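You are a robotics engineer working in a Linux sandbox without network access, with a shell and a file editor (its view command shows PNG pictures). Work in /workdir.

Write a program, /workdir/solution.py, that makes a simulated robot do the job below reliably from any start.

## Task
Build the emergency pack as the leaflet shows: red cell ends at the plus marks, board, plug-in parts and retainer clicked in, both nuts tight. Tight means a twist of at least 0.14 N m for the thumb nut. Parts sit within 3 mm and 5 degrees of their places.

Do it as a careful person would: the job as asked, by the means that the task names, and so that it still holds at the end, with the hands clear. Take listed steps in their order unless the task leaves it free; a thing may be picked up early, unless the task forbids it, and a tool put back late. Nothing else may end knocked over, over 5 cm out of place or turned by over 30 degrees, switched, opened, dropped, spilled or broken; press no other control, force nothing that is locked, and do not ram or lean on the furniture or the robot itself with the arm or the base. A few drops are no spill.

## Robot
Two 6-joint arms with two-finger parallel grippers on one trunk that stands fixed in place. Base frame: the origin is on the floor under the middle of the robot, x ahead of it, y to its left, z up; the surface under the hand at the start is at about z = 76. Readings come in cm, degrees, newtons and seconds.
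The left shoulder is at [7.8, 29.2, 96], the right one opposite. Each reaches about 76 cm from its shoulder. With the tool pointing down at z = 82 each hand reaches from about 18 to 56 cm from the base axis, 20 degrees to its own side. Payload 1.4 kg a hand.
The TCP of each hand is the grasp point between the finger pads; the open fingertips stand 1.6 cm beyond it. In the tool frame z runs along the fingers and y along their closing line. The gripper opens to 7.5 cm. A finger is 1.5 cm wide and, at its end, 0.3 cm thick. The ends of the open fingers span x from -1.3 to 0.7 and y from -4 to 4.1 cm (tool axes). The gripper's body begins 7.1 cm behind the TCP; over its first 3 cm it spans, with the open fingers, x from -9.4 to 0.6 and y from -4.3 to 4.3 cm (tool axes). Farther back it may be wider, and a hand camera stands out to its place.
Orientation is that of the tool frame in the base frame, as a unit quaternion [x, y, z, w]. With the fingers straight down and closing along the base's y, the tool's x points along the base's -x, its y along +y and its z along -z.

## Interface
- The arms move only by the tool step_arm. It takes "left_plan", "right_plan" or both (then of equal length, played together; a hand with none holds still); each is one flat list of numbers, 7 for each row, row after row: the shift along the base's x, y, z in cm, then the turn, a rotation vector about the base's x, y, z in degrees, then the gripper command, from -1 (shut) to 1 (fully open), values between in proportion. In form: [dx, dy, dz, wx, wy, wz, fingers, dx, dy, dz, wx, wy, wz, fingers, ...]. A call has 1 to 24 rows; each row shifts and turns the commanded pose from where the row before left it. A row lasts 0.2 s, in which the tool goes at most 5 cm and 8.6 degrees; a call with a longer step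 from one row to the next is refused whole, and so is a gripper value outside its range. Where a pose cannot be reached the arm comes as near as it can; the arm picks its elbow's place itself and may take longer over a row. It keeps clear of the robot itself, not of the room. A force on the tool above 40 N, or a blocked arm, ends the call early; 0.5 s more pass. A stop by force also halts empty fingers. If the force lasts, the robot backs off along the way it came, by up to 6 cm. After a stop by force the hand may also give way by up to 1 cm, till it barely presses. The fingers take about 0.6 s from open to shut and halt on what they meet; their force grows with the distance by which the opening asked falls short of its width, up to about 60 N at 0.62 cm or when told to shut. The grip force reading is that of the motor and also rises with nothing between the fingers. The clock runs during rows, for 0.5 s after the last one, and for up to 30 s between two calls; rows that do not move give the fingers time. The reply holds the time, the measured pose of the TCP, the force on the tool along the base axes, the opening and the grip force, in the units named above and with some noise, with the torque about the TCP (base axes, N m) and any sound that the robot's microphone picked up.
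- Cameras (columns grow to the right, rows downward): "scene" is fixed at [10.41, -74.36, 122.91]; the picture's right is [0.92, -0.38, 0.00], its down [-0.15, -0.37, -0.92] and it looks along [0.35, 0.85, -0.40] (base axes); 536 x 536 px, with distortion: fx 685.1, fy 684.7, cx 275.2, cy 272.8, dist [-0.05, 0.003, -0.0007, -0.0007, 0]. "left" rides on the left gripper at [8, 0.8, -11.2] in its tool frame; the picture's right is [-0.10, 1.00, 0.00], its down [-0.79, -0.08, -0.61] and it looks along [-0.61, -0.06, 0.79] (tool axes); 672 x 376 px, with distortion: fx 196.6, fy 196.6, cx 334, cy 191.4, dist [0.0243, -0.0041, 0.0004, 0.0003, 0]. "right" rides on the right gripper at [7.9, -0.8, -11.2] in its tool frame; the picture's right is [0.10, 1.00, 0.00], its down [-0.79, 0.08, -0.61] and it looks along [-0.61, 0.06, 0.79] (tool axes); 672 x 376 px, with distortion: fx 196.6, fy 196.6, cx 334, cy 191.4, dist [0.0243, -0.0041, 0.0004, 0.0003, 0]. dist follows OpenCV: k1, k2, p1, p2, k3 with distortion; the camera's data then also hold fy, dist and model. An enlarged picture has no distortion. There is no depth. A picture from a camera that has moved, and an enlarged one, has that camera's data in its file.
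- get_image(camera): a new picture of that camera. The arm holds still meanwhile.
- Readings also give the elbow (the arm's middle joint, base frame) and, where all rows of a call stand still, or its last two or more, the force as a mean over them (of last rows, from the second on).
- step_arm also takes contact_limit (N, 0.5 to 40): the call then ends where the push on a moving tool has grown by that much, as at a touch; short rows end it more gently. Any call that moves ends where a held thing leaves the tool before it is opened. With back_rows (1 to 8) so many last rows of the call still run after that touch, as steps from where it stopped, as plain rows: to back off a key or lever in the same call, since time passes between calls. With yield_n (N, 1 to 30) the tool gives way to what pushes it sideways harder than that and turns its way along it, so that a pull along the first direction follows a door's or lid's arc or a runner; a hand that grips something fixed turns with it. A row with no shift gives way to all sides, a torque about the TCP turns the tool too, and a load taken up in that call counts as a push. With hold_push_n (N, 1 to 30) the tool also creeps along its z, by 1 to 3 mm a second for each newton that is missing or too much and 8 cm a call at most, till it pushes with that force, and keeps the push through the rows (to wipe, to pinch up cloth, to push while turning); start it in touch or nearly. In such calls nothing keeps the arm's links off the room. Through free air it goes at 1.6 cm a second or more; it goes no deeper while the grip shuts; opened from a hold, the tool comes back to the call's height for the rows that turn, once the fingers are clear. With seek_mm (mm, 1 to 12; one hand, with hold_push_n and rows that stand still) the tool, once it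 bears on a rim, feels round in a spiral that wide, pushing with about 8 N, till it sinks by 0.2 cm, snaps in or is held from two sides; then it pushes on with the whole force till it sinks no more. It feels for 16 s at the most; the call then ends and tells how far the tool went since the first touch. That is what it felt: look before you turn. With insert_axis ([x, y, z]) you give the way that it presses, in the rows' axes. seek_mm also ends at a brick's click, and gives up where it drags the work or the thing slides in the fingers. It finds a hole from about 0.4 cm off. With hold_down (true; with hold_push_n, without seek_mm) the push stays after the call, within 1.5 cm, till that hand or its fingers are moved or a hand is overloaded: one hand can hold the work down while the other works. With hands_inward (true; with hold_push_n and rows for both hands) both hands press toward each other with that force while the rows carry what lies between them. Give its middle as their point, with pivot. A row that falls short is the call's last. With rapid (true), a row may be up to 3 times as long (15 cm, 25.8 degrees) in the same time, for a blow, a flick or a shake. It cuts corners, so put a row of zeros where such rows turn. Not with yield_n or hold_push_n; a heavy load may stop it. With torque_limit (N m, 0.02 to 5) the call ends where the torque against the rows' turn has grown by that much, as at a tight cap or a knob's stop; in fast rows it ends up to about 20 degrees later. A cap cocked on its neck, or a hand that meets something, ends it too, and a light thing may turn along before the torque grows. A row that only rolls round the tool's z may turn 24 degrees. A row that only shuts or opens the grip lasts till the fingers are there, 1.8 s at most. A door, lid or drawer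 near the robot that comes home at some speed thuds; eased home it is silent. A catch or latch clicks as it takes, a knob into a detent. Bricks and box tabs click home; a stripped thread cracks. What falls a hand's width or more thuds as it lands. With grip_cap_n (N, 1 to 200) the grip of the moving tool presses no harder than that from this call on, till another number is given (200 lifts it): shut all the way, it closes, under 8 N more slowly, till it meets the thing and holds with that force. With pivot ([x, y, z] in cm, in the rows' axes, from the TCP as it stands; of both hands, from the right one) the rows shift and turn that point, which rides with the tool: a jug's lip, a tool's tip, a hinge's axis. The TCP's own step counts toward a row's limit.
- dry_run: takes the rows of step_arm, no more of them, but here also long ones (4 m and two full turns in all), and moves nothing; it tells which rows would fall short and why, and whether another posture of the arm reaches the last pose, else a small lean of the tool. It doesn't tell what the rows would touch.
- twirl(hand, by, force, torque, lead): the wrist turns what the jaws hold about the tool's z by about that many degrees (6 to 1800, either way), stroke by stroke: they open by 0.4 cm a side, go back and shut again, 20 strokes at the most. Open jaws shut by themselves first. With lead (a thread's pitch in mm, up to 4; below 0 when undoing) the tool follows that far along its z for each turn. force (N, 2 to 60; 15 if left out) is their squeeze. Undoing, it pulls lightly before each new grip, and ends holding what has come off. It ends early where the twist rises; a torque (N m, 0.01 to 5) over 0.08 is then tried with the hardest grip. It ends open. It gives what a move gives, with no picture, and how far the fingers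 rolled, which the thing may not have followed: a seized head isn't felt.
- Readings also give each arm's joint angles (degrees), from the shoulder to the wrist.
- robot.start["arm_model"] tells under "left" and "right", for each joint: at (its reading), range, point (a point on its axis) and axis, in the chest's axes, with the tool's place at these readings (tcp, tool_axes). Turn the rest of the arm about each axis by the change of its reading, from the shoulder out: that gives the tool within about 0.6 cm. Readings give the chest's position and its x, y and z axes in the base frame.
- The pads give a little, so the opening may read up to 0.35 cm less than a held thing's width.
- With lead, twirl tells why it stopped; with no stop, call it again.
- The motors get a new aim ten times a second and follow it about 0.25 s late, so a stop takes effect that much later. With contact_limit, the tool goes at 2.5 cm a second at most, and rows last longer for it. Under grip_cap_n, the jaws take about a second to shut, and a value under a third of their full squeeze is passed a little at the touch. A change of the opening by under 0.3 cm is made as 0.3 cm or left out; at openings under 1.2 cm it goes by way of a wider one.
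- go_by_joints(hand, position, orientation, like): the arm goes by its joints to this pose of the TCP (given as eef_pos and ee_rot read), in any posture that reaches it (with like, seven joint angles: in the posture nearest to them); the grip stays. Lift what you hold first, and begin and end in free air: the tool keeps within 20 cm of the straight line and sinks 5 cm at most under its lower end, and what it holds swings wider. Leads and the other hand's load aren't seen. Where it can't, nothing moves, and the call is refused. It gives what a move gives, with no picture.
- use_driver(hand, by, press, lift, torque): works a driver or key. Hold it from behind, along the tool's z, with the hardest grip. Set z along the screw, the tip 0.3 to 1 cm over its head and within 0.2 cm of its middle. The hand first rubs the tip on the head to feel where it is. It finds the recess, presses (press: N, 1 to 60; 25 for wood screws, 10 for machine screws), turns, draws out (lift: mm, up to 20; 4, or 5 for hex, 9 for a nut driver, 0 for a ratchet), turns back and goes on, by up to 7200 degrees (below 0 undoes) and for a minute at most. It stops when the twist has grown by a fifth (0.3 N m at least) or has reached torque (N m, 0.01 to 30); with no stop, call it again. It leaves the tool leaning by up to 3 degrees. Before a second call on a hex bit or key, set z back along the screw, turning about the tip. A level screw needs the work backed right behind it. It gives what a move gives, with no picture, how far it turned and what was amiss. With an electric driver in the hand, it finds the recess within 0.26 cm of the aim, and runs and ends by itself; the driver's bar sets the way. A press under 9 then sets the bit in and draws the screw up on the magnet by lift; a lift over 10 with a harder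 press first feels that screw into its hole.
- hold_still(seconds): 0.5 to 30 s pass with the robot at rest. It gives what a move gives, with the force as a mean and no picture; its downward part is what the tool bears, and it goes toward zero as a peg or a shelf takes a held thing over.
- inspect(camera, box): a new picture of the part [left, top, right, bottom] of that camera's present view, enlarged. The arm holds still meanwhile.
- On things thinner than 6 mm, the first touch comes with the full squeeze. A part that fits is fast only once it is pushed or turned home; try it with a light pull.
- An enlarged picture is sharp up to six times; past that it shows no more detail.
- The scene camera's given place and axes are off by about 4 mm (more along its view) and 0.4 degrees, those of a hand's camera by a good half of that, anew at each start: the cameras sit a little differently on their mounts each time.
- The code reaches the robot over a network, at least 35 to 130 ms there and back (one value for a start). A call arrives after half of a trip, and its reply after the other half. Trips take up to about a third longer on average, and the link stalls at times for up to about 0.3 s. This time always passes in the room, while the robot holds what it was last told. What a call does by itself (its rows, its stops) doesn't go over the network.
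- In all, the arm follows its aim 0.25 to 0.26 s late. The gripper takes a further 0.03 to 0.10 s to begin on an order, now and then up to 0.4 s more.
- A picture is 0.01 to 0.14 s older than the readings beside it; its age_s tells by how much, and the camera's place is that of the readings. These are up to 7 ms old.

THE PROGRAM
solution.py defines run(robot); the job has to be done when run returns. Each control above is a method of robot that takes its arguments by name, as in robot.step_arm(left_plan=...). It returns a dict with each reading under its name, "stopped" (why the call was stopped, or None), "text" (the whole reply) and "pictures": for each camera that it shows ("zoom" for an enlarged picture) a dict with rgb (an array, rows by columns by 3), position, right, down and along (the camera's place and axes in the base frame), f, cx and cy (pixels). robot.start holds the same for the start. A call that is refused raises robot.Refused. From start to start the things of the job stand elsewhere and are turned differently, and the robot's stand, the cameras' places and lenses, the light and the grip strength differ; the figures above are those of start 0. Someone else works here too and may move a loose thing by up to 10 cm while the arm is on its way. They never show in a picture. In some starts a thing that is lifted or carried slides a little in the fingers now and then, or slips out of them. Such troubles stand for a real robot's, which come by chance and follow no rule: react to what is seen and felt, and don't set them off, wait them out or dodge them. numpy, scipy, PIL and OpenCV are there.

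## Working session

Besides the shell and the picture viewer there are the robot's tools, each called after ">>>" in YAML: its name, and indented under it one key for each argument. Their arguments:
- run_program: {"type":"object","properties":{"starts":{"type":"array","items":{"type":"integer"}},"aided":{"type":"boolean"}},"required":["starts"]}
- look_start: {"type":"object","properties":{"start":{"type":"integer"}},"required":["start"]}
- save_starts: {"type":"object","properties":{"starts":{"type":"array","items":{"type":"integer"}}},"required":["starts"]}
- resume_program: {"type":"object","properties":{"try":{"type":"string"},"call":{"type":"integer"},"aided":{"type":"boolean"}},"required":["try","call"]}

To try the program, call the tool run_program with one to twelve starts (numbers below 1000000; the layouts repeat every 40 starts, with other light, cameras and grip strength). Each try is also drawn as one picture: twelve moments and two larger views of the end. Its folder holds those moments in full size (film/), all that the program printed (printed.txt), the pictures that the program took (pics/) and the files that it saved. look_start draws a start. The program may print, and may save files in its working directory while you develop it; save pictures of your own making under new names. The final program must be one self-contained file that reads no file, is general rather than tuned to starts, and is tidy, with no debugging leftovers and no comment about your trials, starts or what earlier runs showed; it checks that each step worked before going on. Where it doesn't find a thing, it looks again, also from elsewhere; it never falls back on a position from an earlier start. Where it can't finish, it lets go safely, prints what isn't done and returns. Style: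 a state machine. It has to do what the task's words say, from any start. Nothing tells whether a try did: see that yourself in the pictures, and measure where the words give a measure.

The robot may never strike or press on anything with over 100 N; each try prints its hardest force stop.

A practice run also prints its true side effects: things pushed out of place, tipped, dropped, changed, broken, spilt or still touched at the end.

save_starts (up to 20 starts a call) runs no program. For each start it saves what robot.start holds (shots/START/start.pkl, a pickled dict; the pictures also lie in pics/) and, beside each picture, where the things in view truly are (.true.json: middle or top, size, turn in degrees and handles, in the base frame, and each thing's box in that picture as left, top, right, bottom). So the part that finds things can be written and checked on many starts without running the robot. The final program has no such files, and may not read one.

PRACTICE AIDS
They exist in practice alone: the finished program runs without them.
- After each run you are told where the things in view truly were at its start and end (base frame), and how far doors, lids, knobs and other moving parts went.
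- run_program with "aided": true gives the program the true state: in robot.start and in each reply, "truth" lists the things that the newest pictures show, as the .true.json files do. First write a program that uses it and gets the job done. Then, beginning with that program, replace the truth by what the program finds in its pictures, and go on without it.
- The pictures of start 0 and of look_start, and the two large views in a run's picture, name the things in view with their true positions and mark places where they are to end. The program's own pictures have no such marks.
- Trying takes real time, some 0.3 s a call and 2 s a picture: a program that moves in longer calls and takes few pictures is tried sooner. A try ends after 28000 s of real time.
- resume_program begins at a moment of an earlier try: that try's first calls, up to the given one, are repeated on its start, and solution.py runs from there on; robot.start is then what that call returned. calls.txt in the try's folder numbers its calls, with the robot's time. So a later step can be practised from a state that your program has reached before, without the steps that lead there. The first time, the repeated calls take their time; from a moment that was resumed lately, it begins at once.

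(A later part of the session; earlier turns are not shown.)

```bash
cd /workdir && cat dev.py hooks.py tmp/t4.py; cat src/c_models.py
```

```text
"""Development harness: logs, overlays and resumable state round the real program."""
import gzip,sys,os,pickle,time,traceback,glob
os.environ.setdefault('OPENBLAS_NUM_THREADS','1')
import numpy as np, cv2, sol, devlib
cv2.setNumThreads(1)
from sol import *
np.set_printoptions(precision=2,suppress=True,linewidth=220)
LOG=[None]; N=[0]; ROBOT=[None]
NAME={'pack case':'case','pack cover':'cover','control board':'board','battery cell':'cell','thumb nut':'nut','cell rest':'rest','kitting block':'block','leaflet':'leaflet','fuse carrier':'fuse','current selector':'selector','test button':'button','lamp terminal':'lamp','mains terminal':'mains','cell retainer':'retainer'}
Refused=KeyError
def log(*a):
    if LOG[0] is None: return print(*a)
    print(*a,file=LOG[0],flush=True)
class Proxy:
    def __init__(self,robot): self._r=robot; self.calls=0; self.t=robot.start.get('t',0); self.truth={}; self.start=robot.start; self.Refused=robot.Refused
    def __getattr__(self,k):
        f=getattr(self._r,k)
        def call(**kw):
            self.calls+=1
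            try: r=f(**kw)
            except self.Refused as e: log('   REFUSED',k,e); raise
            self.t=r.get('t',self.t)
            for t in r.get('truth',[]):
                n=NAME[t['name']]; L=self.truth.setdefault(n,[]); L[:]=[u for u in L if n in('cell','nut') and np.linalg.norm(np.subtract(u['centre'],t['centre']))>1][-4:]+[t]
            if k=='dry_run':
                if any('fall short' in x for x in r): log('   dry:',[v for x,v in r.items() if 'fall short' in x][0][:150])
            elif k not in('inspect','get_image'):
                ex=[l for l in r['text'].split('\n') if l and not l.startswith(('t:','left_','right_','chest','left joints','right joints','truth'))]
                opts={a:b for a,b in kw.items() if not a.endswith('_plan') and a!='seconds'}
                if ex or opts or r.get('stopped'):
                    s=kw.get('hand') or ('left' if 'left_plan' in kw else 'right')
                    log(f'   #{self.calls} {k} {opts} F',r[s+'_force'],'o',r[s+'_opening'],'z',r[s+'_eef_pos'][2],'|',' '.join(ex)[:400])
            return r
        return call
def _get(self):
    d=dict(self.__dict__); d.pop('smooth'); return d
def _set(self,d):
    self.__dict__.update(d); self.smooth=cv2.GaussianBlur(self.rgb.astype(np.float32),(0,0),0.8)
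View.__getstate__=_get; View.__setstate__=_set
FIXED={**{('kind',k):v for k,v in KINDS.items()},**{('shape',k):v for k,v in SHAPES.items()}}; IDS={id(v):k for k,v in FIXED.items()}
def save(obj,path):
    class P(pickle.Pickler):
        def persistent_id(self,o): return ('robot',) if isinstance(o,Proxy) else IDS.get(id(o))
    with gzip.open(path,'wb',compresslevel=1) as f: P(f).dump(obj)
def load(path,robot=None):
    class U(pickle.Unpickler):
        def find_class(self,m,n): return KeyError if n=='Refused' else super().find_class(m,n)
        def persistent_load(self,k): return robot if k==('robot',) else FIXED[k]
    return U((gzip.open if open(path,'rb').read(2)==b'\x1f\x8b' else open)(path,'rb')).load()
def draw(view,items,tag):
    N[0]+=1; name=f'dbg/{N[0]:03d}_{tag}'.replace(' ','')
    cv2.imwrite(name+'.jpg',devlib.overlay(vars(sol),view,items,1,f'{N[0]} {tag}')); save((view,items),name+'.pkl'); return N[0]
def vs_truth(name,middle):
    L=ROBOT[0].truth.get(name.split()[0]) if ROBOT[0] else None
    if not L: return ''
    t=min(L,key=lambda t:np.linalg.norm(middle-t['centre'])); return f"err {middle-t['centre']} (true yaw {t['yaw']} tilt {t['tilt']})"
def wrap_method(cls,name):
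    def deco(hook):
        f=getattr(cls,name); setattr(cls,name,lambda *a,**k: hook(f,*a,**k))
    return deco
exec(open('/workdir/hooks.py').read())
def upgrade(job,r):
    """Give an old pickled state the attributes that were added since."""
    class S: start=pickle.load(open('/workdir/shots/0/start.pkl','rb')); Refused=KeyError
    new=Job(S)
    for a,b in [(job,new),(job.worker,new.worker),(job.bench,new.bench),*zip(job.worker.arms,new.worker.arms),*zip(job.bench.things.values(),new.bench.things.values())]:
        for k,v in vars(b).items(): a.__dict__.setdefault(k,v)
    job.worker.__dict__.pop('refused',None)
def run(robot):
    os.makedirs('dbg',exist_ok=True); os.makedirs('st',exist_ok=True); LOG[0]=open('log.txt','w'); r=ROBOT[0]=Proxy(robot); t0=time.time()
    cfg=eval(open('/workdir/cfg.txt').read())
    if robot.start.get('t',1)>0:
        job,r.calls,r.t,r.truth=load(cfg['resume'],r); log('resumed',cfg['resume'],job.state); upgrade(job,r)
    else: job=Job(r)
    if 'hook' in cfg: exec(open(cfg['hook']).read(),{**globals(),'job':job,'r':r})
    try:
        while job.state is not None:
            name=job.state.name; th=getattr(job,'thing',None)
            log(f'[{r.calls}] t={r.t:.0f} cpu={time.process_time():.0f} {name} {th.name if th else ""}')
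            save((job,r.calls,r.t,r.truth),f'st/{r.calls:04d}_{name}.pkl')
            if name in cfg.get('stop',()) or (th and f'{name} {th.name}' in cfg.get('stop',())) or time.time()-t0>cfg.get('limit',1e9): break
            job.step()
    except Exception:
        log(traceback.format_exc()); print(traceback.format_exc()[-600:])
    log(f'END calls {r.calls} t={r.t:.0f} cpu={time.process_time():.0f} real={time.time()-t0:.0f}')
@wrap_method(Job,'calibrate')
def _(f,self):
    out=f(self); C=self.worker.calibration
    log('  misses',np.sort(list(C.solve().values())).round(0))
    for a in self.worker.arms: log('  ',a.side,a.kinematics.errors)
    for k,T in C.marks.items(): log('  ',k,round(heading(T[:,0]),1),vs_truth(k,apply(T,KINDS[k].centre)))
    L=self.bench.leaflet; log('   leaflet',round(heading(L[:,0])-90,1),vs_truth('leaflet',apply(L,[9.65,0,13.3])))
    return out
LAST={}
@wrap_method(Guess,'refine')
def _(f,self,view,*a):
    out=f(self,view,*a); self.view=view; return out
_rg=sol.ranked_guesses
def _ranked(guesses):
    R=_rg(guesses); g=R[0][1]
    if LAST.get('v') is not g.view:
        LAST['v']=g.view; n=draw(g.view,[(g.kind.shape,g.pose)],g.kind.name)
        log(f'    view {n}',' | '.join(f'{h.kind.name[:4]} {m:.2f} s{h.supports[-1]:.2f} a{h.agreed[-1]/h.areas[-1]:.2f} d{h.kind.turn_between(h.pose,g.pose):.0f}' for m,h in R[:4]))
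    return R
sol.ranked_guesses=_ranked
@wrap_method(Worker,'examine')
def _(f,self,place,things):
    log('  examine',place,[t.name for t in things]); t=f(self,place,things)
    if t: log('  found',t.name,t.middle,'up',t.pose[2,:3],'yaw x/y',round(heading(t.pose[:,0])),round(heading(t.pose[:,1])),vs_truth(t.name,t.middle))
    return t
_fs=sol.find_shape
def _find(shape,T,view,spread,reach):
    fit=_fs(shape,T,view,spread,reach); LAST['fit']=(shape,T,fit); LAST['view']=view; LAST.get('all',[]).append(fit); return fit
sol.find_shape=_find
def fitlog(tag,view,frame=np.eye(4)):
    shape,T,fit=LAST['fit']; n=draw(view,[(shape,fit.pose)],tag); c=shape.corners().mean(0); R=frame[:3,:3]
    log(f'    {n} {tag} s{fit.support:.2f} n{fit.count} sw{getattr(fit,"swell",0):.3f} moved',R.T@(apply(fit.pose,c)-apply(T,c)),(R.T@gap(T,fit.pose)[1]).round(1))
@wrap_method(Fitter,'measure')
def _(f,self,arm,view,thing,*a,**k):
    try: return f(self,arm,view,thing,*a,**k)
    finally: fitlog(thing.name,view)
@wrap_method(Fitter,'measure_load')
def _(f,self,arm,view,*a,**k):
    th=arm.load; before=th.in_hand; LAST['all']=[]
    try: return f(self,arm,view,*a,**k)
    finally:
        tool=view.camera@inv(arm.kinematics.mount); A=LAST.pop('all'); fit=next((x for x in A if np.allclose(x.pose,tool@th.in_hand)),A[0])
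        LAST['fit']=(LAST['fit'][0],tool@before,fit); fitlog('held_'+th.name,view,arm.pose)
        if len(A)>1: log('      wide',np.array([x.support for x in A]))
        if ROBOT[0] and ROBOT[0].truth: log('      held',vs_truth(th.name,apply(tool@th.in_hand,th.kind.centre)))
@wrap_method(Fitter,'find_in_seat')
def _(f,self,arm,thing):
    out=f(self,arm,thing); fitlog('seat_'+thing.name,LAST['view']); truth_rel(self.bench,thing); return out
def truth_rel(b,th):
    r=ROBOT[0]
    if not r.truth: return
    c=r.truth['case'][0]; C=pose([c['centre'][0],c['centre'][1],76],rz(c['yaw'])); want=apply(inv(b.case.pose)@th.home,th.kind.centre)
    L=[(apply(inv(C),t['centre']),t) for t in r.truth[th.kind.name]]; p,t=min(L,key=lambda x:np.linalg.norm(x[0]-want))
    log('   truth in case',th.name,p,'want',want,'yaw',t['yaw']-c['yaw'],'tilt',t['tilt'],'case',c['centre'],c['yaw'])
def tilt(T): return round(angle_between(T[:3,2],-Z)),round(heading(T[:3,1]))
@wrap_method(Fitter,'pick')
def _(f,self,arm,th,grasp,width):
    tool=th.kind.squared(th.pose)@grasp; log('  pick',arm.side,th.name,th.middle,f'width {width:.2f} lean/y',tilt(tool),'q',inverse(arm.side,tool).round())
    out=f(self,arm,th,grasp,width); log('   ->',out,'opening',arm.opening); return out
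@wrap_method(Fitter,'hover')
def _(f,self,arm,tool,*a):
    if arm.load: log('  hover',arm.side,tool[:3,3],'lean/y',tilt(tool),'q',inverse(arm.side,tool).round())
    return f(self,arm,tool,*a)
TRACE=[None]
@wrap_method(Arm,'shift')
def _(f,self,by):
    c=self.clicks; f(self,by)
    if TRACE[0] is not None: TRACE[0].append((self.pose[2,3],self.force[2],self.clicks-c))
def traced(tag,z0,f,arm,*a,**k):
    TRACE[0]=[]; f0=arm.force[2]
    try: out=f(*a,**k); return out
    finally: log('   '+tag,' '.join(f'{z-z0:.2f}:{F-f0:.0f}'+'*'*c for z,F,c in TRACE[0])); TRACE[0]=None
@wrap_method(Arm,'push')
def _(f,self,z,*a): return traced('push',z,f,self,self,z,*a)
@wrap_method(Arm,'descend')
def _(f,self,T,*a,**k): return traced('descend',T[2,3],f,self,self,T,*a,**k)
@wrap_method(Fitter,'enter')
def _(f,self,arm,aim):
    out=f(self,arm,aim); log(f'   entered {out:.2f}'); return out
@wrap_method(Job,'step')
def _(f,self):
    n=len(self.troubles); f(self)
    for t in self.troubles[n:]: log('  TROUBLE',t)
    if self.worker.calibrated: self.worker.calibration.sightings={}
from dev import *
import re,copy
def fix(view):
    for s,_,_ in view.screens:
        s.edges=[e if len(e)==6 else e+(0.0,) for e in s.edges]; s._arrays=None
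shape=SHAPES['button']
def spin_scores(T,view,spins):
    gold=np.float32(2*likeness(view,'gold',1)-1); out=[]
    solids=[c for c,_ in shape.solids]
    px=view.project(apply(T,solids[0].mean(0)+circle(0,0,0.9,0,8))); px=np.vstack([px,view.project(apply(T,circle(0,0,0.6,0.8,8)))])
    low=np.clip(px.min(0),0,view.size-2).astype(int); high=np.clip(px.max(0),low+2,view.size).astype(int); k=4
    g=cv2.resize(gold[low[1]:high[1],low[0]:high[0]]*view.clear()[low[1]:high[1],low[0]:high[0]],None,fx=k,fy=k)
    for s in spins:
        best=-1e9
        for dz in (-0.06,-0.03,0,0.03,0.06):
            m=np.zeros(g.shape,np.float32); U=T@pose([0,0,dz],rz(s))
            for c in solids[:2]: fill(m,(view.project(apply(U,c))-low+0.5)*k-0.5,1)
            fill(m,(view.project(apply(T,solids[2]))-low+0.5)*k-0.5,1)
            best=max(best,(m*g).sum()/k/k)
        out.append(best)
    return np.array(out)
def edge_scores(T,view,spins):
    out=[]
    for s in spins:
        U=T@pose(rotation=rz(s)); p,px,n=edge_points(shape,U,view,1.5,3000); k=p[:,2]<0.69
        if k.sum()<3: out.append(0); continue
        off,w=edge_candidates(view,px[k],n[k],4); a=unit(np.diff(view.project(apply(U,[[0,0,0],[0,0,1]])),axis=0)[0])
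        out.append(max(((w*np.exp(-0.5*((off-d*(n[k]@a)[:,None])/0.7)**2)).max(1)-0.4).sum() for d in np.arange(-2,2.1,0.5)))
    return np.array(out)
spins=np.arange(-45,45,3); tiles=[]
for run in ('025','024'):
  L=open(f'runs/{run}_start0/log.txt').read()
  for f in sorted(glob.glob(f'runs/{run}_start0/dbg/*button.pkl')):
    n=int(f.split('/')[-1][:3]); view,items=load(f); fix(view); T=items[0][1]
    if n<30 or (run=='025' and 76<n<96): continue
    m=re.search(rf'\n    {n} held_button.*\n(?:      wide.*\n)?      held .*true yaw (\S+) tilt (\d+)',L)
    a,b=spin_scores(T,view,spins),edge_scores(T,view,spins); yaw=heading(T[:,0])
    w=lambda x:round(wrap(4*x)/4)
    print(run,n,f[-15:-4],'up %.2f'%T[2,2],'scale %.0f'%view.scale(T[:3,3]),'true',w(float(m[1])-yaw) if m and T[2,2]>0.9 else None,'area',spins[a.argmax()],'%.0f'%(a.max()-np.median(a)),'edge',spins[b.argmax()],'%.0f/%.0f'%(b.max(),np.median(b)))
    c=view.project(apply(T,[0,0,0.4])).astype(int); t=cv2.getRectSubPix(view.rgb,(110,110),tuple(map(float,c))); t=cv2.resize(t,(220,220),interpolation=cv2.INTER_CUBIC)[...,::-1].copy(); cv2.putText(t,str(n),(3,14),0,0.5,(0,255,255)); tiles.append(t)
tiles+=[tiles[0]*0]*(-len(tiles)%8)
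cv2.imwrite('tmp/m.jpg',np.vstack([np.hstack(tiles[i:i+8]) for i in range(0,len(tiles),8)]))


# ------------------------------------------------------------------ models
# The case's origin is the middle of its underside; its +x end takes the board.

POST_X, STUD_TOP, POST_TOP = 12.7, 4.95, 3.6
CELL_BAY_X, CELL_PITCH, CELL_RADIUS = -7.5, 2.8, 0.715
BOARD_X, BOARD_Z = 4.4, 0.6
CELL_XS = [CELL_BAY_X + k * CELL_PITCH for k in (-1, 0, 1)]

# Plug-in parts: place along the board, half sizes of the plug.
PLUGS = {"selector": (-3.6, 0.4, 0.5), "fuse": (-5.8, 0.3, 1.15), "mains": (6.0, 0.35, 0.95),
         "lamp": (4.0, 0.35, 0.7), "button": (2.0, 0.3, 0.3)}


def add_clips(shape, x, floor, saddle):
    for y in (-1.75, 1.75):
        shape.block(x, y, 0.75, 0.254, floor, saddle)
        section = [(0.75, floor), (1.06, floor), (1.06, saddle + 0.9), (0.907, saddle + 0.9), (0.75, saddle + 0.68)]
        for k in (-1, 1):
            shape.prism(*[[[x + k * u, v, z] for u, z in section] for v in (y - 0.254, y + 0.254)])


def add_plug(shape, x, half_x, half_y, length):
    tip = rectangle(x - half_x + 0.08, x + half_x - 0.08, 0.08 - half_y, half_y - 0.08, 0)
    shape.prism(tip, rectangle(x - half_x, x + half_x, -half_y, half_y, 0.12))
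    return shape.block(x, 0, half_x, half_y, 0.12, length, foot=False)


def case_shape():
    shape = Shape().frame(0, 0, 13.79, 2.69, 0.21, 0, 1.3, 0.2, 0.095, 0.11)
    shape.box(-14, 14, -2.9, 2.9, 0, 0.2, edges=False)
    for k in (-1, 1):
        x = k * POST_X
        shape.cylinder(x, 0, 0.55, 0.2, POST_TOP).cylinder(x, 0, 0.25, POST_TOP, STUD_TOP - 0.15, head=False)
        shape.prism(circle(x, 0, 0.25, STUD_TOP - 0.15), circle(x, 0, 0.15, STUD_TOP), True, foot=False)
        section = [(7.04, 0.2), (7.35, 0.2), (7.35, 1.19), (7.2, 1.19), (7.04, 0.99)]
        shape.prism(*[[[BOARD_X + k * u, y, z] for u, z in section] for y in (-2.6, 2.6)])
        shape.box(BOARD_X - 7.04, BOARD_X + 7.04, *sorted((k * 1.9, k * 2.6)), 0.2, BOARD_Z)
        shape.frame(CELL_BAY_X + k * CELL_PITCH / 2, 0, 0.31, 0.71, 0.116, 0.2, 0.8, 0.2, 0.095, 0.11)
    for x in CELL_XS:
        add_clips(shape, x, 0.2, 0.4)
        arm = np.array([[0.14, 0.14, 0], [0.59, 0.14, 0], [0.59, -0.14, 0]])
        shape.outline(np.vstack([arm @ rz(90 * k) for k in range(4)]) + [x, 0.82, 0.2])
    return shape


def board_shape():
    shape = Shape().block(0, 0, 7, 2.5, 0, 0.2).block(-0.8, 0, 1.09, 1.09, 0.2, 2.08)
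    shape.block(-0.8, 0, 0.6, 1.11, 0.2, 2.1)
    for x, half_x, half_y in PLUGS.values():
        shape.frame(x, 0, half_x + 0.12, half_y + 0.12, 0.11, 0.2, 1.0, 0.2)
        shape.outline(rectangle(x - 0.86, x + 0.86, -half_y - 0.72, half_y + 0.72, 0.2))
    for x, y in ((-3.8, 1.8), (2.0, 1.8), (2.0, -1.8)):
        shape.cylinder(x, y, 0.4, 0.2, 0.88)
    return shape


def plug_shape(name):
    _, half_x, half_y = PLUGS[name]
    shape = add_plug(Shape(), 0, half_x, half_y, 0.7)
    if name != "button":
        return shape.block(0, 0, half_x + 0.2, half_y + 0.2, 0.7, 2.0, fillet=0.07)
    shape.cylinder(0, 0, 0.55, 0.7, 3.25).round_from = 0.69
    return shape.prism(circle(0, 0, 0.55, 3.25), circle(0, 0, 0.4, 3.4), True, foot=False)


def retainer_shape():
    shape = Shape().block(0, 0, 3.6, 0.9, 1.68, 1.95).block(0, 0, 1.8, 0.52, 1.95, 2.9)
    for k in (-1, 1):
        add_plug(shape, k * CELL_PITCH / 2, 0.2, 0.6, 1.68)
    return shape


def cover_shape():
    shape = Shape().block(0, 0, 14, 2.9, 0, 2.6)
    for x, radius in ((-POST_X, 0.32), (POST_X, 0.32), (6.4, 0.67)):
        shape.outline(circle(x, 0, radius, 2.6))
    return shape.outline(rectangle(-10.5, 4.45, 0.67, 2.3, 2.6))


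def nut_shape():
    shape = Shape().cylinder(0, 0, 0.7, 0, 0.36, edges=False).cylinder(0, 0, 1.08, 0.36, 1.3)
    shape.round_from = 0.0
    return shape.outline(circle(0, 0, 0.26, 1.3, 12))


def cell_shape():
    """A cell lies along its y, with the red end and its nub at +y."""
    along_z = Shape().cylinder(0, 0, CELL_RADIUS, -2.5, 1.19).cylinder(0, 0, CELL_RADIUS, 1.19, 2.38)
    along_z.cylinder(0, 0, 0.25, 2.38, 2.52, edges=False)
    return Shape().add(along_z, pose(rotation=rx(-90)))


def rest_shape():
    shape = Shape().block(0, 0, 6.5, 3.2, 0, 0.4)
    for x in (-4, 0, 4):
        add_clips(shape, x, 0.4, 0.8)
    return shape


def block_shape():
    shape = Shape().block(0, 0, 10, 7, 0, 0.6)
    for x, name in zip(range(-8, 9, 4), ("fuse", "selector", "button", "lamp", "mains")):
        shape.frame(x, 3.5, PLUGS[name][1] + 0.05, PLUGS[name][2] + 0.05, 0.25, 0.6, 1.2, 0.6, 0.01, 0.1)
    for k in (-1, 1):
        shape.frame(k * CELL_PITCH / 2, -3.5, 0.25, 0.65, 0.25, 0.6, 1.2, 0.6, 0.01, 0.1)
    return shape


# Sections of a finger in the tool frame: z, back x, front x, inner and outer y beyond half the opening.
FINGER = np.array([[1.6, -0.45, 0.62, 0.0, 0.28], [0.3, -1.62, 0.62, 0.0, 0.52],
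                   [-1.16, -3.0, 0.63, 0.1, 0.76], [-4.5, -6.3, 0.63, 0.16, 2.16]])


def fingers_shape(opening):
    shape = Shape()
    for k in (-1, 1):
        sections = [rectangle(back, front, *sorted((k * (opening / 2 + inner), k * (opening / 2 + outer))), z)
                    for z, back, front, inner, outer in FINGER]
        for i in range(3):
            shape.prism(sections[i], sections[i + 1], foot=i == 0, head=False)
    shape.edges = [edge[:4] + (True, 0.0) for edge in shape.edges]
    return shape


GRIPPER_BODY = Shape().box(-9.4, 0.6, -4.3, 4.3, -14, -7.1).box(-7.5, 0.6, -5.9, 5.9, -7.1, -4.5)
SHAPES = {"case": case_shape(), "board": board_shape(), "retainer": retainer_shape(), "cover": cover_shape(),
          "nut": nut_shape(), "cell": cell_shape(), "rest": rest_shape(), "block": block_shape(),
          **{name: plug_shape(name) for name in PLUGS}}
```

```bash
cd /workdir && cat src/g_planning.py src/b_shapes.py; sed -n 95,171p src/a_geometry.py
```

```text
# ---------------------------------------------------------------- planning

CHART_LOW, CHART_CELLS, CHART_STEP = np.array([0.0, -75.0]), (1000, 1500), 0.1
TRUNK_X, TRUNK_Y = 15.0, 45.0
NEVER = 1e6
TRANSFER_COST = 3.0


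def chart_cells(points):
    cells = ((points[..., :2] - CHART_LOW) / CHART_STEP + 0.5).astype(np.int32)
    return np.clip(cells[..., 0], 0, CHART_CELLS[0] - 1), np.clip(cells[..., 1], 0, CHART_CELLS[1] - 1)


def paint(chart, points, value):
    """Fill the outline of some points on a chart of the table."""
    fill(chart, (points[:, 1::-1] - CHART_LOW[::-1]) / CHART_STEP, value)


class Ground:
    """The heights of all that stands on the table, and the free room between."""

    def __init__(self, solids, table, reserved=None):
        self.heights = np.full(CHART_CELLS, TABLE_Z, np.float32)
        for corners in sorted(solids, key=lambda c: c[:, 2].max()):
            paint(self.heights, corners, corners[:, 2].max())
        paint(self.heights, rectangle(0, TRUNK_X, -TRUNK_Y, TRUNK_Y, 0), 130.0)
        self.near, self.wide = (cv2.dilate(self.heights, np.ones((k, k), np.uint8)) for k in (7, 21))
        free = ((self.heights <= TABLE_Z) & table).astype(np.uint8)
        if reserved is not None:
            paint(free, reserved, 0)
        self.room = cv2.distanceTransform(free, cv2.DIST_L2, 5) * CHART_STEP

    @staticmethod
    def above(chart, points):
        """The least height of each set of points over a chart."""
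        return (points[..., 2] - chart[chart_cells(points)]).min(-1)

    def hand_cost(self, tools, widths, spare=0.22):
        """What speaks against each of these tool poses for a grip: NEVER where the hand would touch."""
        costs = np.zeros(len(tools))
        for first in range(0, len(tools), 4000):
            part = slice(first, first + 4000)
            T = tools[part].astype(np.float32)
            body = carried(T, BODY_POINTS.astype(np.float32))
            over = self.above(self.wide, body)
            tight = self.above(self.heights, carried(T, place_fingers(widths[part], spare + 0.05).astype(np.float32)))
            loose = self.above(self.near, carried(T, place_fingers(widths[part], spare + 0.3).astype(np.float32)))
            costs[part] = (NEVER * ((tight < 0.07) | (over < 0.4)) + 1.5 * (loose < 0.07) + np.maximum(1.2 - over, 0)
                           + 0.3 * np.maximum(21 - np.minimum(body[..., 0].min(1), T[:, 0, 3] - 2), 0))
        return costs


def reach_cost(arm, ground, tools):
    """What speaks against each of these tool poses for an arm: NEVER where it can't get there and back up."""
    raised = tools.copy()
    raised[:, 2, 3] += 2.5
    room = np.full(len(tools), 99.0)
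    for T in (raised, tools):
        q = inverse(arm.side, T) - arm.kinematics.errors[:6]
        room = np.minimum(room, np.nan_to_num(np.minimum(q - JOINT_LOW, JOINT_HIGH - q).min(-1), nan=-99.0))
    azimuth, pitch = np.radians(np.nan_to_num([SIDE[arm.side] * q[:, 0], q[:, 1:4].sum(1)]))
    axis = np.column_stack([np.cos(pitch) * np.cos(azimuth), np.cos(pitch) * np.sin(azimuth), -np.sin(pitch)])
    motor = carried(tools, -WRIST_TO_TCP[None]) - axis[:, None] * np.array([[0], [4.5], [9]]) - 4 * Z
    return NEVER * ((room < 2.5) | (ground.above(ground.wide, motor) < 0.5)) + (np.maximum(16 - room, 0) / 10) ** 2


def grip_costs(arms, ground, tools, widths, most_lean=57.0):
    """The cost of each tool pose for each arm."""
    lean = np.degrees(np.arccos(np.clip(-tools[:, 2, 2], -1, 1)))
    costs = np.full((len(arms), len(tools)), NEVER)
    tried = np.flatnonzero((lean < most_lean) & (np.abs(tools[:, 2, 1]) < 0.45))
    reach = np.array([reach_cost(arm, ground, tools[tried]) for arm in arms])
    reached = reach.min(0) < NEVER
    tried = tried[reached]
    costs[:, tried] = (reach[:, reached] + ground.hand_cost(tools[tried], widths[tried])
                       + 1.5 * (lean[tried] / most_lean) ** 4 + 0.01 * lean[tried] + 4 * np.abs(tools[tried, 2, 1]))
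    return costs


def radius_cost(side, places, best=38.0):
    radius = np.linalg.norm(places[..., :2] - arm_base(side)[:2], axis=-1)
    return (np.maximum(radius - best, 0) / 5) ** 2 + (np.maximum(28 - radius, 0) / 4) ** 2


def free_places(thing, ground):
    """Poses in which a thing could be put down, for either arm or for both, and their costs."""
    kind, spots = thing.kind, grid(np.arange(22, 62, 2.0), np.arange(-56, 57, 2.0))
    left, right = (radius_cost(side, spots) for side in SIDE)
    detour = 0.02 * np.linalg.norm(spots - thing.middle[:2], axis=1) + 0.4 * np.maximum(27 - spots[:, 0], 0)
    poses, costs = [], []
    for rest, yaw in itertools.product(kind.rests, range(0, 360, 30)):
        R = rz(yaw) @ rest
        room = ground.room[chart_cells(spots[:, None] + ((kind.hull - kind.centre) @ R.T)[:, :2])].min(1)
        cost = NEVER * (room < 1.2) + 0.25 * np.maximum(7 - room, 0) + np.maximum(2.5 - room, 0) + detour
        chosen = set()
        for reach in (left, right, 0.5 * (left + right)):
            best = (cost + reach).argmin()
            chosen |= {best, (cost + reach + NEVER * (np.linalg.norm(spots - spots[best], axis=1) < 9)).argmin()}
        poses += [kind.lying(R, spots[k]) for k in chosen if cost[k] < NEVER]
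        costs += [0.5 * cost[k] for k in chosen if cost[k] < NEVER]
    return np.array(poses).reshape(-1, 4, 4), np.array(costs)


WORK_SPOTS = np.array([[x, 0, 0] for x in (-POST_X, CELL_XS[0], CELL_XS[2], -1.4, 2.2, 6.4, 10.4, POST_X)])
WORK_RADIUS = 47.5


def work_cost(poses, slack):
    """How awkward it is to work on the case at each of these poses; NEVER where a seat is out of reach.

    Each post has to be in reach of the arm on its side, since the other one holds the pack for the nut.
    """
    spots = carried(poses, WORK_SPOTS)
    radii = [np.linalg.norm(spots[..., :2] - arm_base(side)[:2], axis=-1) for side in SIDE]
    leftmost, every = np.where(poses[:, 1, 0] > 0, -1, 0), np.arange(len(poses))
    farthest = np.max([np.min(radii, 0).max(1), radii[0][every, leftmost], radii[1][every, -1 - leftmost]], 0)
    cost = np.min([radius_cost(side, spots, 40.0) for side in SIDE], 0) + 0.4 * np.maximum(28 - spots[..., 0], 0)
    return 2 * cost.mean(1) + NEVER * (farthest > WORK_RADIUS + slack)


def find_workplace(case, ground, movable):
    """The best pose for the case on this ground, if need be in the place of some movable things."""
    spots, best = grid(np.arange(24, 54, 1.5), np.arange(-45, 46, 1.5), [TABLE_Z]), (NEVER, None)
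    outline = case.kind.hull[case.kind.hull[:, 2] == 0]
    for yaw in range(0, 360, 10):
        poses = np.tile(pose(rotation=rz(yaw)), (len(spots), 1, 1))
        poses[:, :3, 3] = spots
        room = ground.room[chart_cells(carried(poses, outline))].min(1)
        cost = work_cost(poses, -0.7) + NEVER * (room < 1.2) + 0.3 * np.maximum(4 - room, 0)
        cost += 0.03 * np.linalg.norm(spots - case.pose[:3, 3], axis=1) + abs(wrap(yaw - heading(case.pose[:, 0]))) / 40
        for thing in movable:
            room = distance_from_case(poses, thing)
            cost += 2 * TRANSFER_COST * (room < CASE_ROOM + 0.5) + 0.3 * np.clip(5 - room, 0, 3)
        best = min(best, (cost.min(), poses[cost.argmin()]), key=lambda item: item[0])
    return best[1]


CASE_ROOM = 1.7


def distance_from_case(poses, thing):
    """How far a thing lies from the case at each of these poses."""
    points = (apply(thing.pose, thing.kind.hull) - poses[:, None, :3, 3]) @ poses[:, :3, :2]
    return np.linalg.norm(np.maximum(np.abs(points) - KINDS["case"].corners.max(0)[:2], 0), axis=2).min(1)


class Plan:
    """The cheapest way to bring a thing to one of its goals, if need be by putting it down in between."""

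    def __init__(self, thing, shape, arms, ground):
        self.thing, self.arms, self.ground = thing, arms, ground
        self.grasps, self.widths, self.grasp_costs = thing.kind.shaped(shape).grasps()
        self.places, self.values = free_places(thing, ground)
        self.between = self.costs(self.places)
        self.to_go = (self.between + self.values[:, None, None]).min(0, initial=NEVER)
        self.goals, self.goal_lean, self.goal_arms = np.empty((0, 4, 4)), 0.0, []

    def aim_at(self, goals, lean, arms):
        """Set the goals, for some arms and with the tool leaning that much at most; else any free place will do."""
        self.goals, self.goal_lean, self.goal_arms = np.array(goals), lean, arms
        self.to_go = self.costs(self.goals, lean).min(0) + [[NEVER * (arm not in arms)] for arm in self.arms]
        place_costs = self.values + TRANSFER_COST
        for _ in range(3):
            self.values = place_costs + (self.between + self.to_go + self.grasp_costs).min((1, 2), initial=NEVER)
            self.to_go = np.minimum(self.to_go, (self.between + self.values[:, None, None]).min(0, initial=NEVER))

    def costs(self, places, most_lean=57.0):
        """Costs by place, arm and grasp."""
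        tools = (places[:, None] @ self.grasps).reshape(-1, 4, 4)
        costs = grip_costs(self.arms, self.ground, tools, np.tile(self.widths, len(places)), most_lean)
        return costs.reshape(len(self.arms), len(places), len(self.grasps)).transpose(1, 0, 2)

    def picks(self):
        """Ways to pick the thing up where it lies, best first: cost, arm, tool pose and width."""
        here = self.thing.kind.squared(self.thing.pose)
        costs = self.costs(here[None])[0] + self.grasp_costs + self.to_go
        order = zip(*np.unravel_index(np.argsort(costs, axis=None), costs.shape))
        return [(costs[a, k], self.arms[a], here @ self.grasps[k], self.widths[k])
                for a, k in order if costs[a, k] < NEVER]

    def destinations(self, arm):
        """Where to take the thing as it sits in this hand, best first: cost, pose, and whether it is a goal."""
        kind, held = self.thing.kind, self.thing.in_hand
        spun = inv(held) @ kind.squared(held, Y)
        found = []
        for places, values, lean, final in ((self.goals, NEVER * (arm not in self.goal_arms), self.goal_lean + 5, True),
                                            (self.places @ inv(spun), self.values, 60.0, False)):
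            tools = pose(0.12 * Z) @ places @ inv(held)
            costs = grip_costs([arm], self.ground, tools, np.full(len(tools), arm.opening), lean)[0] + values
            found += [(cost, place, final) for cost, place in zip(costs, places) if cost < NEVER]
        return sorted(found, key=lambda item: item[0])


def hand_points(arm):
    """Points all over a hand and what it holds, in the tool frame."""
    points = [BODY_POINTS, place_fingers(max(arm.opening, arm.grip), 0)[::3]]
    if arm.load is not None:
        points.append(apply(arm.load.in_hand, arm.load.kind.hull))
    return np.vstack(points)


def raised_reading(arm, T, height):
    """Joint readings for a pose raised by `height`, or for the nearest that the arm can take."""
    inward = np.append(unit(arm_base(arm.side)[:2] - T[:2, 3]), 0)
    low = high = np.clip(np.nan_to_num(arm.kinematics.reading(T, arm.play)), JOINT_LOW + 1, JOINT_HIGH - 1)
    for back in np.arange(0, 20, 0.5):
        q = arm.kinematics.reading(shifted(T, height * Z + back * inward), arm.play)
        if not np.isnan(q).any() and q[2] > JOINT_LOW[2] + min(1 + height, 12):
            return np.clip(q, np.minimum(JOINT_LOW + 4, low), np.maximum(JOINT_HIGH - 4, high))
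    raise Trouble("a pose lies out of reach")


def find_route(arm, ground, goal):
    """Joint readings that lead up, across and down to a tool pose, clear of all on the table."""
    points = hand_points(arm)
    start = arm.pose
    least = [max(1.2 - ground.above(ground.wide, apply(T, points)), 0) for T in (start, goal)]
    for extra in (0, 1.5, 3, 5, 8, 11, 15):
        level = max(start[2, 3] + least[0], goal[2, 3] + least[1]) if extra > 3 else 0
        legs = []
        for T, need in zip((start, goal), least):
            height = min(max(need, level - T[2, 3]) + extra, 22.0)
            legs.append([raised_reading(arm, T, h) for h in np.linspace(0, height, 1 + math.ceil(height / 2.5))])
        first, last = legs[0][-1], legs[1][-1]
        for corner in ([], [np.append(first[0], last[1:])], [np.append(last[0], first[1:])]):
            stops = [first] + corner + [last]
            tools = np.array([arm.kinematics.tool(q, arm.play) for a, b in zip(stops, stops[1:])
                              for q in np.linspace(a, b, 3 + int(np.abs(b - a).max() / 1.5))])
            if ground.above(ground.wide, carried(tools, points)).min() > 1.0:
                yield legs[0][1:] + corner + legs[1][:0:-1] + [arm.reading_for(goal)]


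# ------------------------------------------------------------------ shapes

def rectangle(x0, x1, y0, y1, z):
    return np.array([[x0, y0, z], [x1, y0, z], [x1, y1, z], [x0, y1, z]], float)


def circle(x, y, radius, z, count=20):
    a = np.arange(count) * 2 * math.pi / count
    return np.column_stack([x + radius * np.cos(a), y + radius * np.sin(a), np.full(count, z)])


class Shape:
    """A thing as convex solids, which hide what lies behind them, and the edges a camera sees."""

    def __init__(self):
        self.edges = []      # start, end, the normals of both faces, whether it is one of a round side, and its fillet
        self.solids = []     # corners and bounding planes
        self.round_from = math.inf       # above this height a spin about z makes no difference to it
        self._arrays = None

    def prism(self, bottom, top, rounded=False, edges=True, foot=True, head=True, fillet=0.0):
        bottom, top = np.asarray(bottom, float), np.asarray(top, float)
        corners = np.vstack([bottom, top])
        middle = corners.mean(0)

        def plane(a, b, c):
            n = unit(np.cross(b - a, c - a))
            n = n if n @ (a - middle) > 0 else -n
            return np.append(n, n @ a)

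        count = len(bottom)
        low, high = plane(*bottom[:3]), plane(*top[:3])
        sides = [plane(bottom[i], bottom[(i + 1) % count], top[i]) for i in range(count)]
        self.solids.append((corners, np.array([low, high] + sides)))
        for i in range(count if edges else 0):
            j = (i + 1) % count
            self.edges.append((bottom[i], top[i], sides[i][:3], sides[i - 1][:3], rounded, fillet))
            if foot:
                self.edges.append((bottom[i], bottom[j], sides[i][:3], low[:3], False, fillet))
            if head:
                self.edges.append((top[i], top[j], sides[i][:3], high[:3], False, fillet))
        return self

    def box(self, x0, x1, y0, y1, z0, z1, **options):
        return self.prism(rectangle(x0, x1, y0, y1, z0), rectangle(x0, x1, y0, y1, z1), **options)

    def block(self, x, y, half_x, half_y, z0, z1, **options):
        return self.box(x - half_x, x + half_x, y - half_y, y + half_y, z0, z1, **options)

    def cylinder(self, x, y, radius, z0, z1, **options):
        return self.prism(circle(x, y, radius, z0), circle(x, y, radius, z1), True, **options)

    def outline(self, corners, normal=Z):
        """A mark drawn on a face."""
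        corners = np.asarray(corners, float)
        for a, b in zip(corners, np.roll(corners, -1, 0)):
            self.edges.append((a, b, normal, normal, False, 0.0))
        return self

    def frame(self, x, y, half_x, half_y, wall, z0, z1, floor, bevel=0.1, drop=0.15):
        """Four walls round an opening whose mouth has these half sizes and narrows by a bevel."""
        def ring(grow, z):
            return rectangle(x - half_x - grow, x + half_x + grow, y - half_y - grow, y + half_y + grow, z)

        foot, rim, mouth = ring(wall, z0), ring(wall, z1), ring(0, z1)
        throat, base = ring(-bevel, z1 - drop), ring(-bevel, floor)
        outward = np.array([-Y, X, Y, -X])
        for i, n in enumerate(outward):
            j, slope = (i + 1) % 4, unit(bevel * Z - drop * n)
            self.edges += [(*edge, False, 0.0) for edge in (
                (foot[i], foot[j], n, n), (rim[i], rim[j], n, Z), (foot[i], rim[i], n, outward[i - 1]),
                (mouth[i], mouth[j], slope, Z), (throat[i], throat[j], slope, -n), (base[i], base[j], -n, -n))]
            section = [[foot[k], rim[k], mouth[k], throat[k], [*base[k][:2], z0]] for k in (i, j)]
            along = unit(rim[j] - rim[i])
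            section = [p + np.outer((rim[k] - p) @ along, along) for k, p in zip((i, j), np.array(section))]
            self.prism(*section, edges=False)
        return self

    def add(self, other, T=np.eye(4), edges=True):
        R, t = T[:3, :3], T[:3, 3]
        if edges:
            self.edges += [(R @ a + t, R @ b + t, R @ m, R @ n, *rest) for a, b, m, n, *rest in other.edges]
        for corners, planes in other.solids:
            normals = planes[:, :3] @ R.T
            self.solids.append((apply(T, corners), np.column_stack([normals, planes[:, 3] + normals @ t])))
        self._arrays = None
        return self

    def arrays(self):
        if self._arrays is None:
            columns = [np.array(column) for column in zip(*self.edges)]
            planes = np.vstack([p for _, p in self.solids]).astype(np.float32)
            firsts = np.cumsum([0] + [len(p) for _, p in self.solids[:-1]])
            self._arrays = columns, planes, firsts
        return self._arrays

    def corners(self):
        return np.vstack([c for c, _ in self.solids])

    def hides(self, points, eye, margin=-0.015):
        """Which points are out of sight from `eye`; `margin` swells the solids."""
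        _, planes, firsts = self.arrays()
        height = points.astype(np.float32) @ planes[:, :3].T - (planes[:, 3] + np.float32(margin))
        rate = (eye - points).astype(np.float32) @ planes[:, :3].T
        rate[np.abs(rate) < 1e-6] = 1e-6
        cross = -height / rate
        enter = np.maximum.reduceat(np.where(rate < 0, cross, 0), firsts, axis=1)
        leave = np.minimum.reduceat(np.where(rate > 0, cross, 1), firsts, axis=1)
        return (enter < leave).any(1)

    def depth_inside(self, points):
        """How deep each point lies in the shape; outside it, minus about its distance."""
        _, planes, firsts = self.arrays()
        height = points @ planes[:, :3].T - planes[:, 3]
        return -np.maximum.reduceat(height, firsts, axis=1).min(1)

    def samples(self, eye, spacing):
        """Edge numbers and fractions of the points along the edges in sight from `eye`."""
        (a, b, m, n, rounded, _), _, _ = self.arrays()
        toward = eye - (a + b) / 2
        front_m, front_n = (m * toward).sum(1) > 0, (n * toward).sum(1) > 0
        usable = np.where(rounded, front_m != front_n, front_m | front_n)
        wanted = np.linalg.norm(b - a, axis=1) / spacing
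        counts = np.diff(np.round(np.cumsum(wanted * usable)), prepend=0).astype(int)
        index = np.repeat(np.arange(len(a)), counts)
        fraction = (np.arange(len(index)) - np.repeat(np.cumsum(counts) - counts, counts) + 0.5) / counts[index]
        return index, fraction

    def points(self, index, fraction):
        """Those points, and the directions of their edges."""
        a, b = (column[index] for column in self.arrays()[0][:2])
        along = b - a
        return a + along * fraction[:, None], along / np.linalg.norm(along, axis=1)[:, None]

    def ranks(self, index, eye):
        """How much contrast to expect of these edges: outlines, then painted marks, then creases."""
        a, _, m, n, _, _ = (column[index] for column in self.arrays()[0])
        outline = ((m * (eye - a)).sum(1) > 0) != ((n * (eye - a)).sum(1) > 0)
        bend = 1 - (m * n).sum(1)
        return np.where(outline, 2.0, np.where(bend < 1e-6, 1.0, bend))

    def insets(self, index, eye):
        """How far from their sharp corners these edges appear, because of their fillets."""
        a, b, m, n, _, fillet = (column[index] for column in self.arrays()[0])
        out = np.cross(b - a, eye - a)
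        out = np.where(self.ranks(index, eye)[:, None] == 2, out * (out * (m + n)).sum(1)[:, None], m + n)
        return fillet[:, None] * (out / (np.linalg.norm(out, axis=1)[:, None] + 1e-12) - m - n)
    """Tool axes with the camera behind the heading `yaw`; `lean` swings the fingers ahead."""
    return rz(yaw) @ ry(180.0 - lean)


# -------------------------------------------------------------- kinematics

SIDE = {"left": -1.0, "right": 1.0}
JOINT_LOW = np.array([-148.0, -88.0, 20.0, -88.0, 2.0, -118.0])
JOINT_HIGH = np.array([173.0, 118.0, 175.0, 88.0, 178.0, 118.0])
SHOULDER_OUT, UPPER_ARM, WRIST_LINK = 2.0, 26.4, 7.4
FOREARM = np.array([-6.0, 0.0, 24.5])
WRIST_TO_TCP = np.array([4.45, 0.0, 16.6])


def arm_base(side):
    return np.array([6.0, -30.0 * SIDE[side], 96.0])


def arm_frames(side, q):
    """Places and axes of the six joints, and the pose of the tool."""
    s = SIDE[side]
    R1 = rz(s * q[0])
    R2, R3, R4 = (R1 @ ry(sum(q[1:k])) for k in (2, 3, 4))
    R5 = R4 @ rx(s * (q[4] - 90.0))
    R6 = R5 @ rz(s * q[5])
    p1 = arm_base(side)
    p2 = p1 + R1[:, 0] * SHOULDER_OUT
    p3 = p2 + R2[:, 2] * UPPER_ARM
    p4 = p3 + R3 @ FOREARM
    p5 = p4 + R4[:, 2] * WRIST_LINK
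    points = np.array([p1, p2, p3, p4, p5, p5])
    axes = np.array([s * Z, R1[:, 1], R1[:, 1], R1[:, 1], s * R4[:, 0], s * R5[:, 2]])
    return points, axes, pose(p5 + R6 @ WRIST_TO_TCP, R6)


def forward(side, q):
    return arm_frames(side, q)[2]


def inverse(side, T):
    """Joint angles (elbow up) for one tool pose or an array of them; NaN beyond the arm's length."""
    s, R = SIDE[side], T[..., :3, :3]
    wrist = T[..., :3, 3] - R @ WRIST_TO_TCP - arm_base(side)
    radius, azimuth = np.hypot(wrist[..., 0], wrist[..., 1]), np.arctan2(wrist[..., 1], wrist[..., 0])
    c, n = np.cos(azimuth)[..., None], np.sin(azimuth)[..., None]
    ahead, aside = c * R[..., 0, :] + n * R[..., 1, :], c * R[..., 1, :] - n * R[..., 0, :]
    swing = -np.arcsin(np.clip(aside[..., 2], -1, 1))
    pitch = np.arctan2(ahead[..., 2], R[..., 2, 2]) % (2 * math.pi)
    roll = np.arctan2(aside[..., 0], aside[..., 1])
    out = radius - SHOULDER_OUT - WRIST_LINK * np.sin(pitch)
    up = wrist[..., 2] - WRIST_LINK * np.cos(pitch)
    fore = np.linalg.norm(FOREARM)
    cosine = (out * out + up * up - UPPER_ARM ** 2 - fore ** 2) / (2 * UPPER_ARM * fore)
    bend = np.arccos(np.where(np.abs(cosine) <= 1, cosine, np.nan))
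    q2 = np.arctan2(out, up) - np.arctan2(fore * np.sin(bend), UPPER_ARM + fore * np.cos(bend))
    q3 = bend - math.atan2(FOREARM[0], FOREARM[2])
    return np.degrees(np.stack([s * azimuth, q2, q3, pitch - q2 - q3, math.pi / 2 + s * swing, s * roll], -1))


def joint_room(side, T):
    """Degrees left to the nearest joint limit at a tool pose; negative where out of reach."""
    q = inverse(side, T)
    return np.nan_to_num(np.minimum(q - JOINT_LOW, JOINT_HIGH - q).min(-1), nan=-99.0)


def gravity_torques(side, q):
    """Rough torques (N m) that the arm's own weight puts on its joints."""
    p, axes, T = arm_frames(side, q)
    centres = np.array([(p[1] + p[2]) / 2, (p[2] + p[3]) / 2, (p[3] + p[4]) / 2, apply(T, [-3, 0, -11])])
    weights = np.array([9.8, 7.8, 3.9, 6.9]) * (np.array([1, 2, 3, 5]) >= np.arange(6)[:, None])
    lever = (weights[:, :, None] * (centres - p[:, None])).sum(1) / 100
    return lever[:, 0] * axes[:, 1] - lever[:, 1] * axes[:, 0]


def camera_mount(side):
    """The drawn pose of a hand's camera (x right, y down, z ahead) in its tool frame."""
    return pose([7.95, -0.77 * SIDE[side], -11.22], rz(-5.6 * SIDE[side]) @ ry(-37.7) @ rz(90))
```

```bash
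cd /workdir && tail -60 runs/025_start0/log.txt | cut -c1-260; ls runs/025_start0/st | tail -12
```

```text
      held err [ 1.19 -0.03 -0.09] (true yaw -180.0 tilt 0)
   -> True opening 3.5
[1404] t=1527 cpu=109 CARRY retainer
  hover left [40.29 13.55 80.  ] lean/y (1, 90) q [23. 41. 90. 48. 90. 23.]
[1406] t=1531 cpu=109 INSERT retainer
    145 held_retainer s0.83 n287 sw-0.003 moved [-0.01  0.    0.02] [ 0.  -0.3  0.1]
      held err [ 1.23 -0.09 -0.19] (true yaw 91.0 tilt 2)
    146 case s0.75 n787 sw-0.001 moved [ 0.03 -0.02 -0.03] [-0.1  0.2  0.1]
    147 held_retainer s0.81 n316 sw-0.002 moved [-0.  0.  0.] [-0.1 -0.2  0. ]
      held err [ 1.18 -0.12 -0.2 ] (true yaw 91.0 tilt 1)
    148 case s0.78 n529 sw-0.000 moved [ 0.   -0.04  0.03] [-0.1 -0.  -0.1]
   #1432 step_arm {} F [2.1, -1.2, 15.5] o 3.5 z 80.02 | heard: snap
   push 0.80:-1 0.68:-0 0.49:-0 0.36:-1 0.20:-1 0.05:1 0.01:5 -0.00:4 -0.05:7 -0.05:8 -0.11:12 -0.22:14*
   entered -0.07
[1436] t=1558 cpu=111 CHECK retainer
    149 case s0.69 n724 sw0.001 moved [-0.03  0.01  0.04] [ 0.1  0.1 -0. ]
    150 seat_retainer s0.77 n380 sw-0.008 moved [ 0.02  0.   -0.03] [0.6 1.1 0.3]
   truth in case retainer [-7.5   0.13  1.8 ] want [-7.5  -0.    1.65] yaw 180.0 tilt 0 case [39.2, 6.1, 78.5] -89.0
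[1438] t=1559 cpu=112 CHOOSE retainer
[1438] t=1559 cpu=113 PICK cover
  pick left cover [24.42  9.33 77.3 ] width 5.80 lean/y (10, 4) q [ 62.  46.  90.  53.  94. -24.]
    151 cover s0.99 n153 sw0.001 moved [0.02 0.02 0.03] [-0.1  0.2 -0. ]
   descend 1.94:0 1.49:-1 1.11:-0 0.47:-1 0.06:0 -0.06:-1
    152 held_cover s0.99 n116 sw0.001 moved [-0.04 -0.01 -0.01] [ 0.9 -0.  -0. ]
      held err [1.07 0.02 0.03] (true yaw 94.0 tilt 0)
   -> True opening 5.74
[1452] t=1576 cpu=114 CARRY cover
  hover left [33.28 14.18 79.38] lean/y (10, -180) q [ 17.  20. 130.  27.  80. 108.]
[1455] t=1586 cpu=115 INSERT cover
    153 held_cover s0.99 n114 sw-0.000 moved [ 0.   -0.01 -0.01] [0.4 0.  0.1]
      held err [ 1.03 -0.04 -0.05] (true yaw -90.0 tilt 1)
    154 case s0.69 n470 sw0.000 moved [-0.04 -0.01  0.01] [-0.1 -0.  -0. ]
   descend 1.91:2 1.82:1 1.65:2 1.50:1 1.32:2 1.17:2 1.00:2 0.95:2 0.76:1 0.65:2 0.50:1 0.38:2 0.30:6 0.40:0
   entered 0.10
[1479] t=1608 cpu=115 CHECK cover
    155 case s0.99 n83 sw0.001 moved [ 0.01 -0.09  0.04] [-0.1 -0.1  0. ]
    156 seat_cover s0.99 n146 sw-0.000 moved [ 0.01 -0.01  0.03] [-0.2 -0.9 -0. ]
   truth in case cover [ 0.1 -0.1  2.7] want [0.  0.  2.6] yaw 0.0 tilt 0 case [39.3, 6.1, 78.5] -89.0
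[1481] t=1610 cpu=116 CHOOSE cover
[1481] t=1610 cpu=119 PICK nut 1
  pick right nut 1 [32.49 -0.2  76.65] width 2.16 lean/y (0, 150) q [ 50.  49.  82.  49.  90. -10.]
    157 nut 1 s0.69 n146 sw-0.008 moved [ 0.05  0.03 -0.02] [ 0.2 -0.1  0. ]
   descend 1.05:0 0.53:1 -0.09:1
    158 held_nut 1 s0.64 n117 sw-0.019 moved [-0.09 -0.01  0.01] [ 0.1 -1.3 -0. ]
      held err [ 0.99 -0.01 -0.07] (true yaw -91.0 tilt 0)
   -> True opening 2.06
[1495] t=1629 cpu=120 CARRY nut 1
[1495] t=1629 cpu=120 STEADY nut 1
    159 case s0.75 n146 sw-0.001 moved [ 0.06  0.06 -0.05] [-0.1  0.1  0. ]
   push 0.66:1 0.52:0 0.39:1 0.14:-0 0.05:1 0.03:4 0.01:7 -0.03:9 -0.08:12
[1515] t=1650 cpu=121 CARRY nut 1
  hover right [40.38 -6.77 81.72] lean/y (1, 90) q [31. 48. 74. 58. 90. 30.]
[1517] t=1654 cpu=121 INSERT nut 1
    160 held_nut 1 s0.71 n83 sw-0.016 moved [-0.01  0.   -0.01] [-0.1 -0.2 -0. ]
      held err [ 1.05 -0.26 -0.06] (true yaw -150.0 tilt 2)
    161 case s0.85 n86 sw0.005 moved [-0.03 -0.2   0.1 ] [-0.6  0.3 -0.2]
   descend 1.63:0 1.54:-0 1.43:-1 1.30:-2 1.22:-0 1.11:3 1.08:8 1.21:-2
   entered 0.91
[1532] t=1667 cpu=122 SCREW nut 1
END calls 1532 t=1667 cpu=122 real=1469
1438_CHOOSE.pkl
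1438_PICK.pkl
1452_CARRY.pkl
1455_INSERT.pkl
1479_CHECK.pkl
1481_CHOOSE.pkl
1481_PICK.pkl
1495_CARRY.pkl
1495_STEADY.pkl
1515_CARRY.pkl
1517_INSERT.pkl
1532_SCREW.pkl
```

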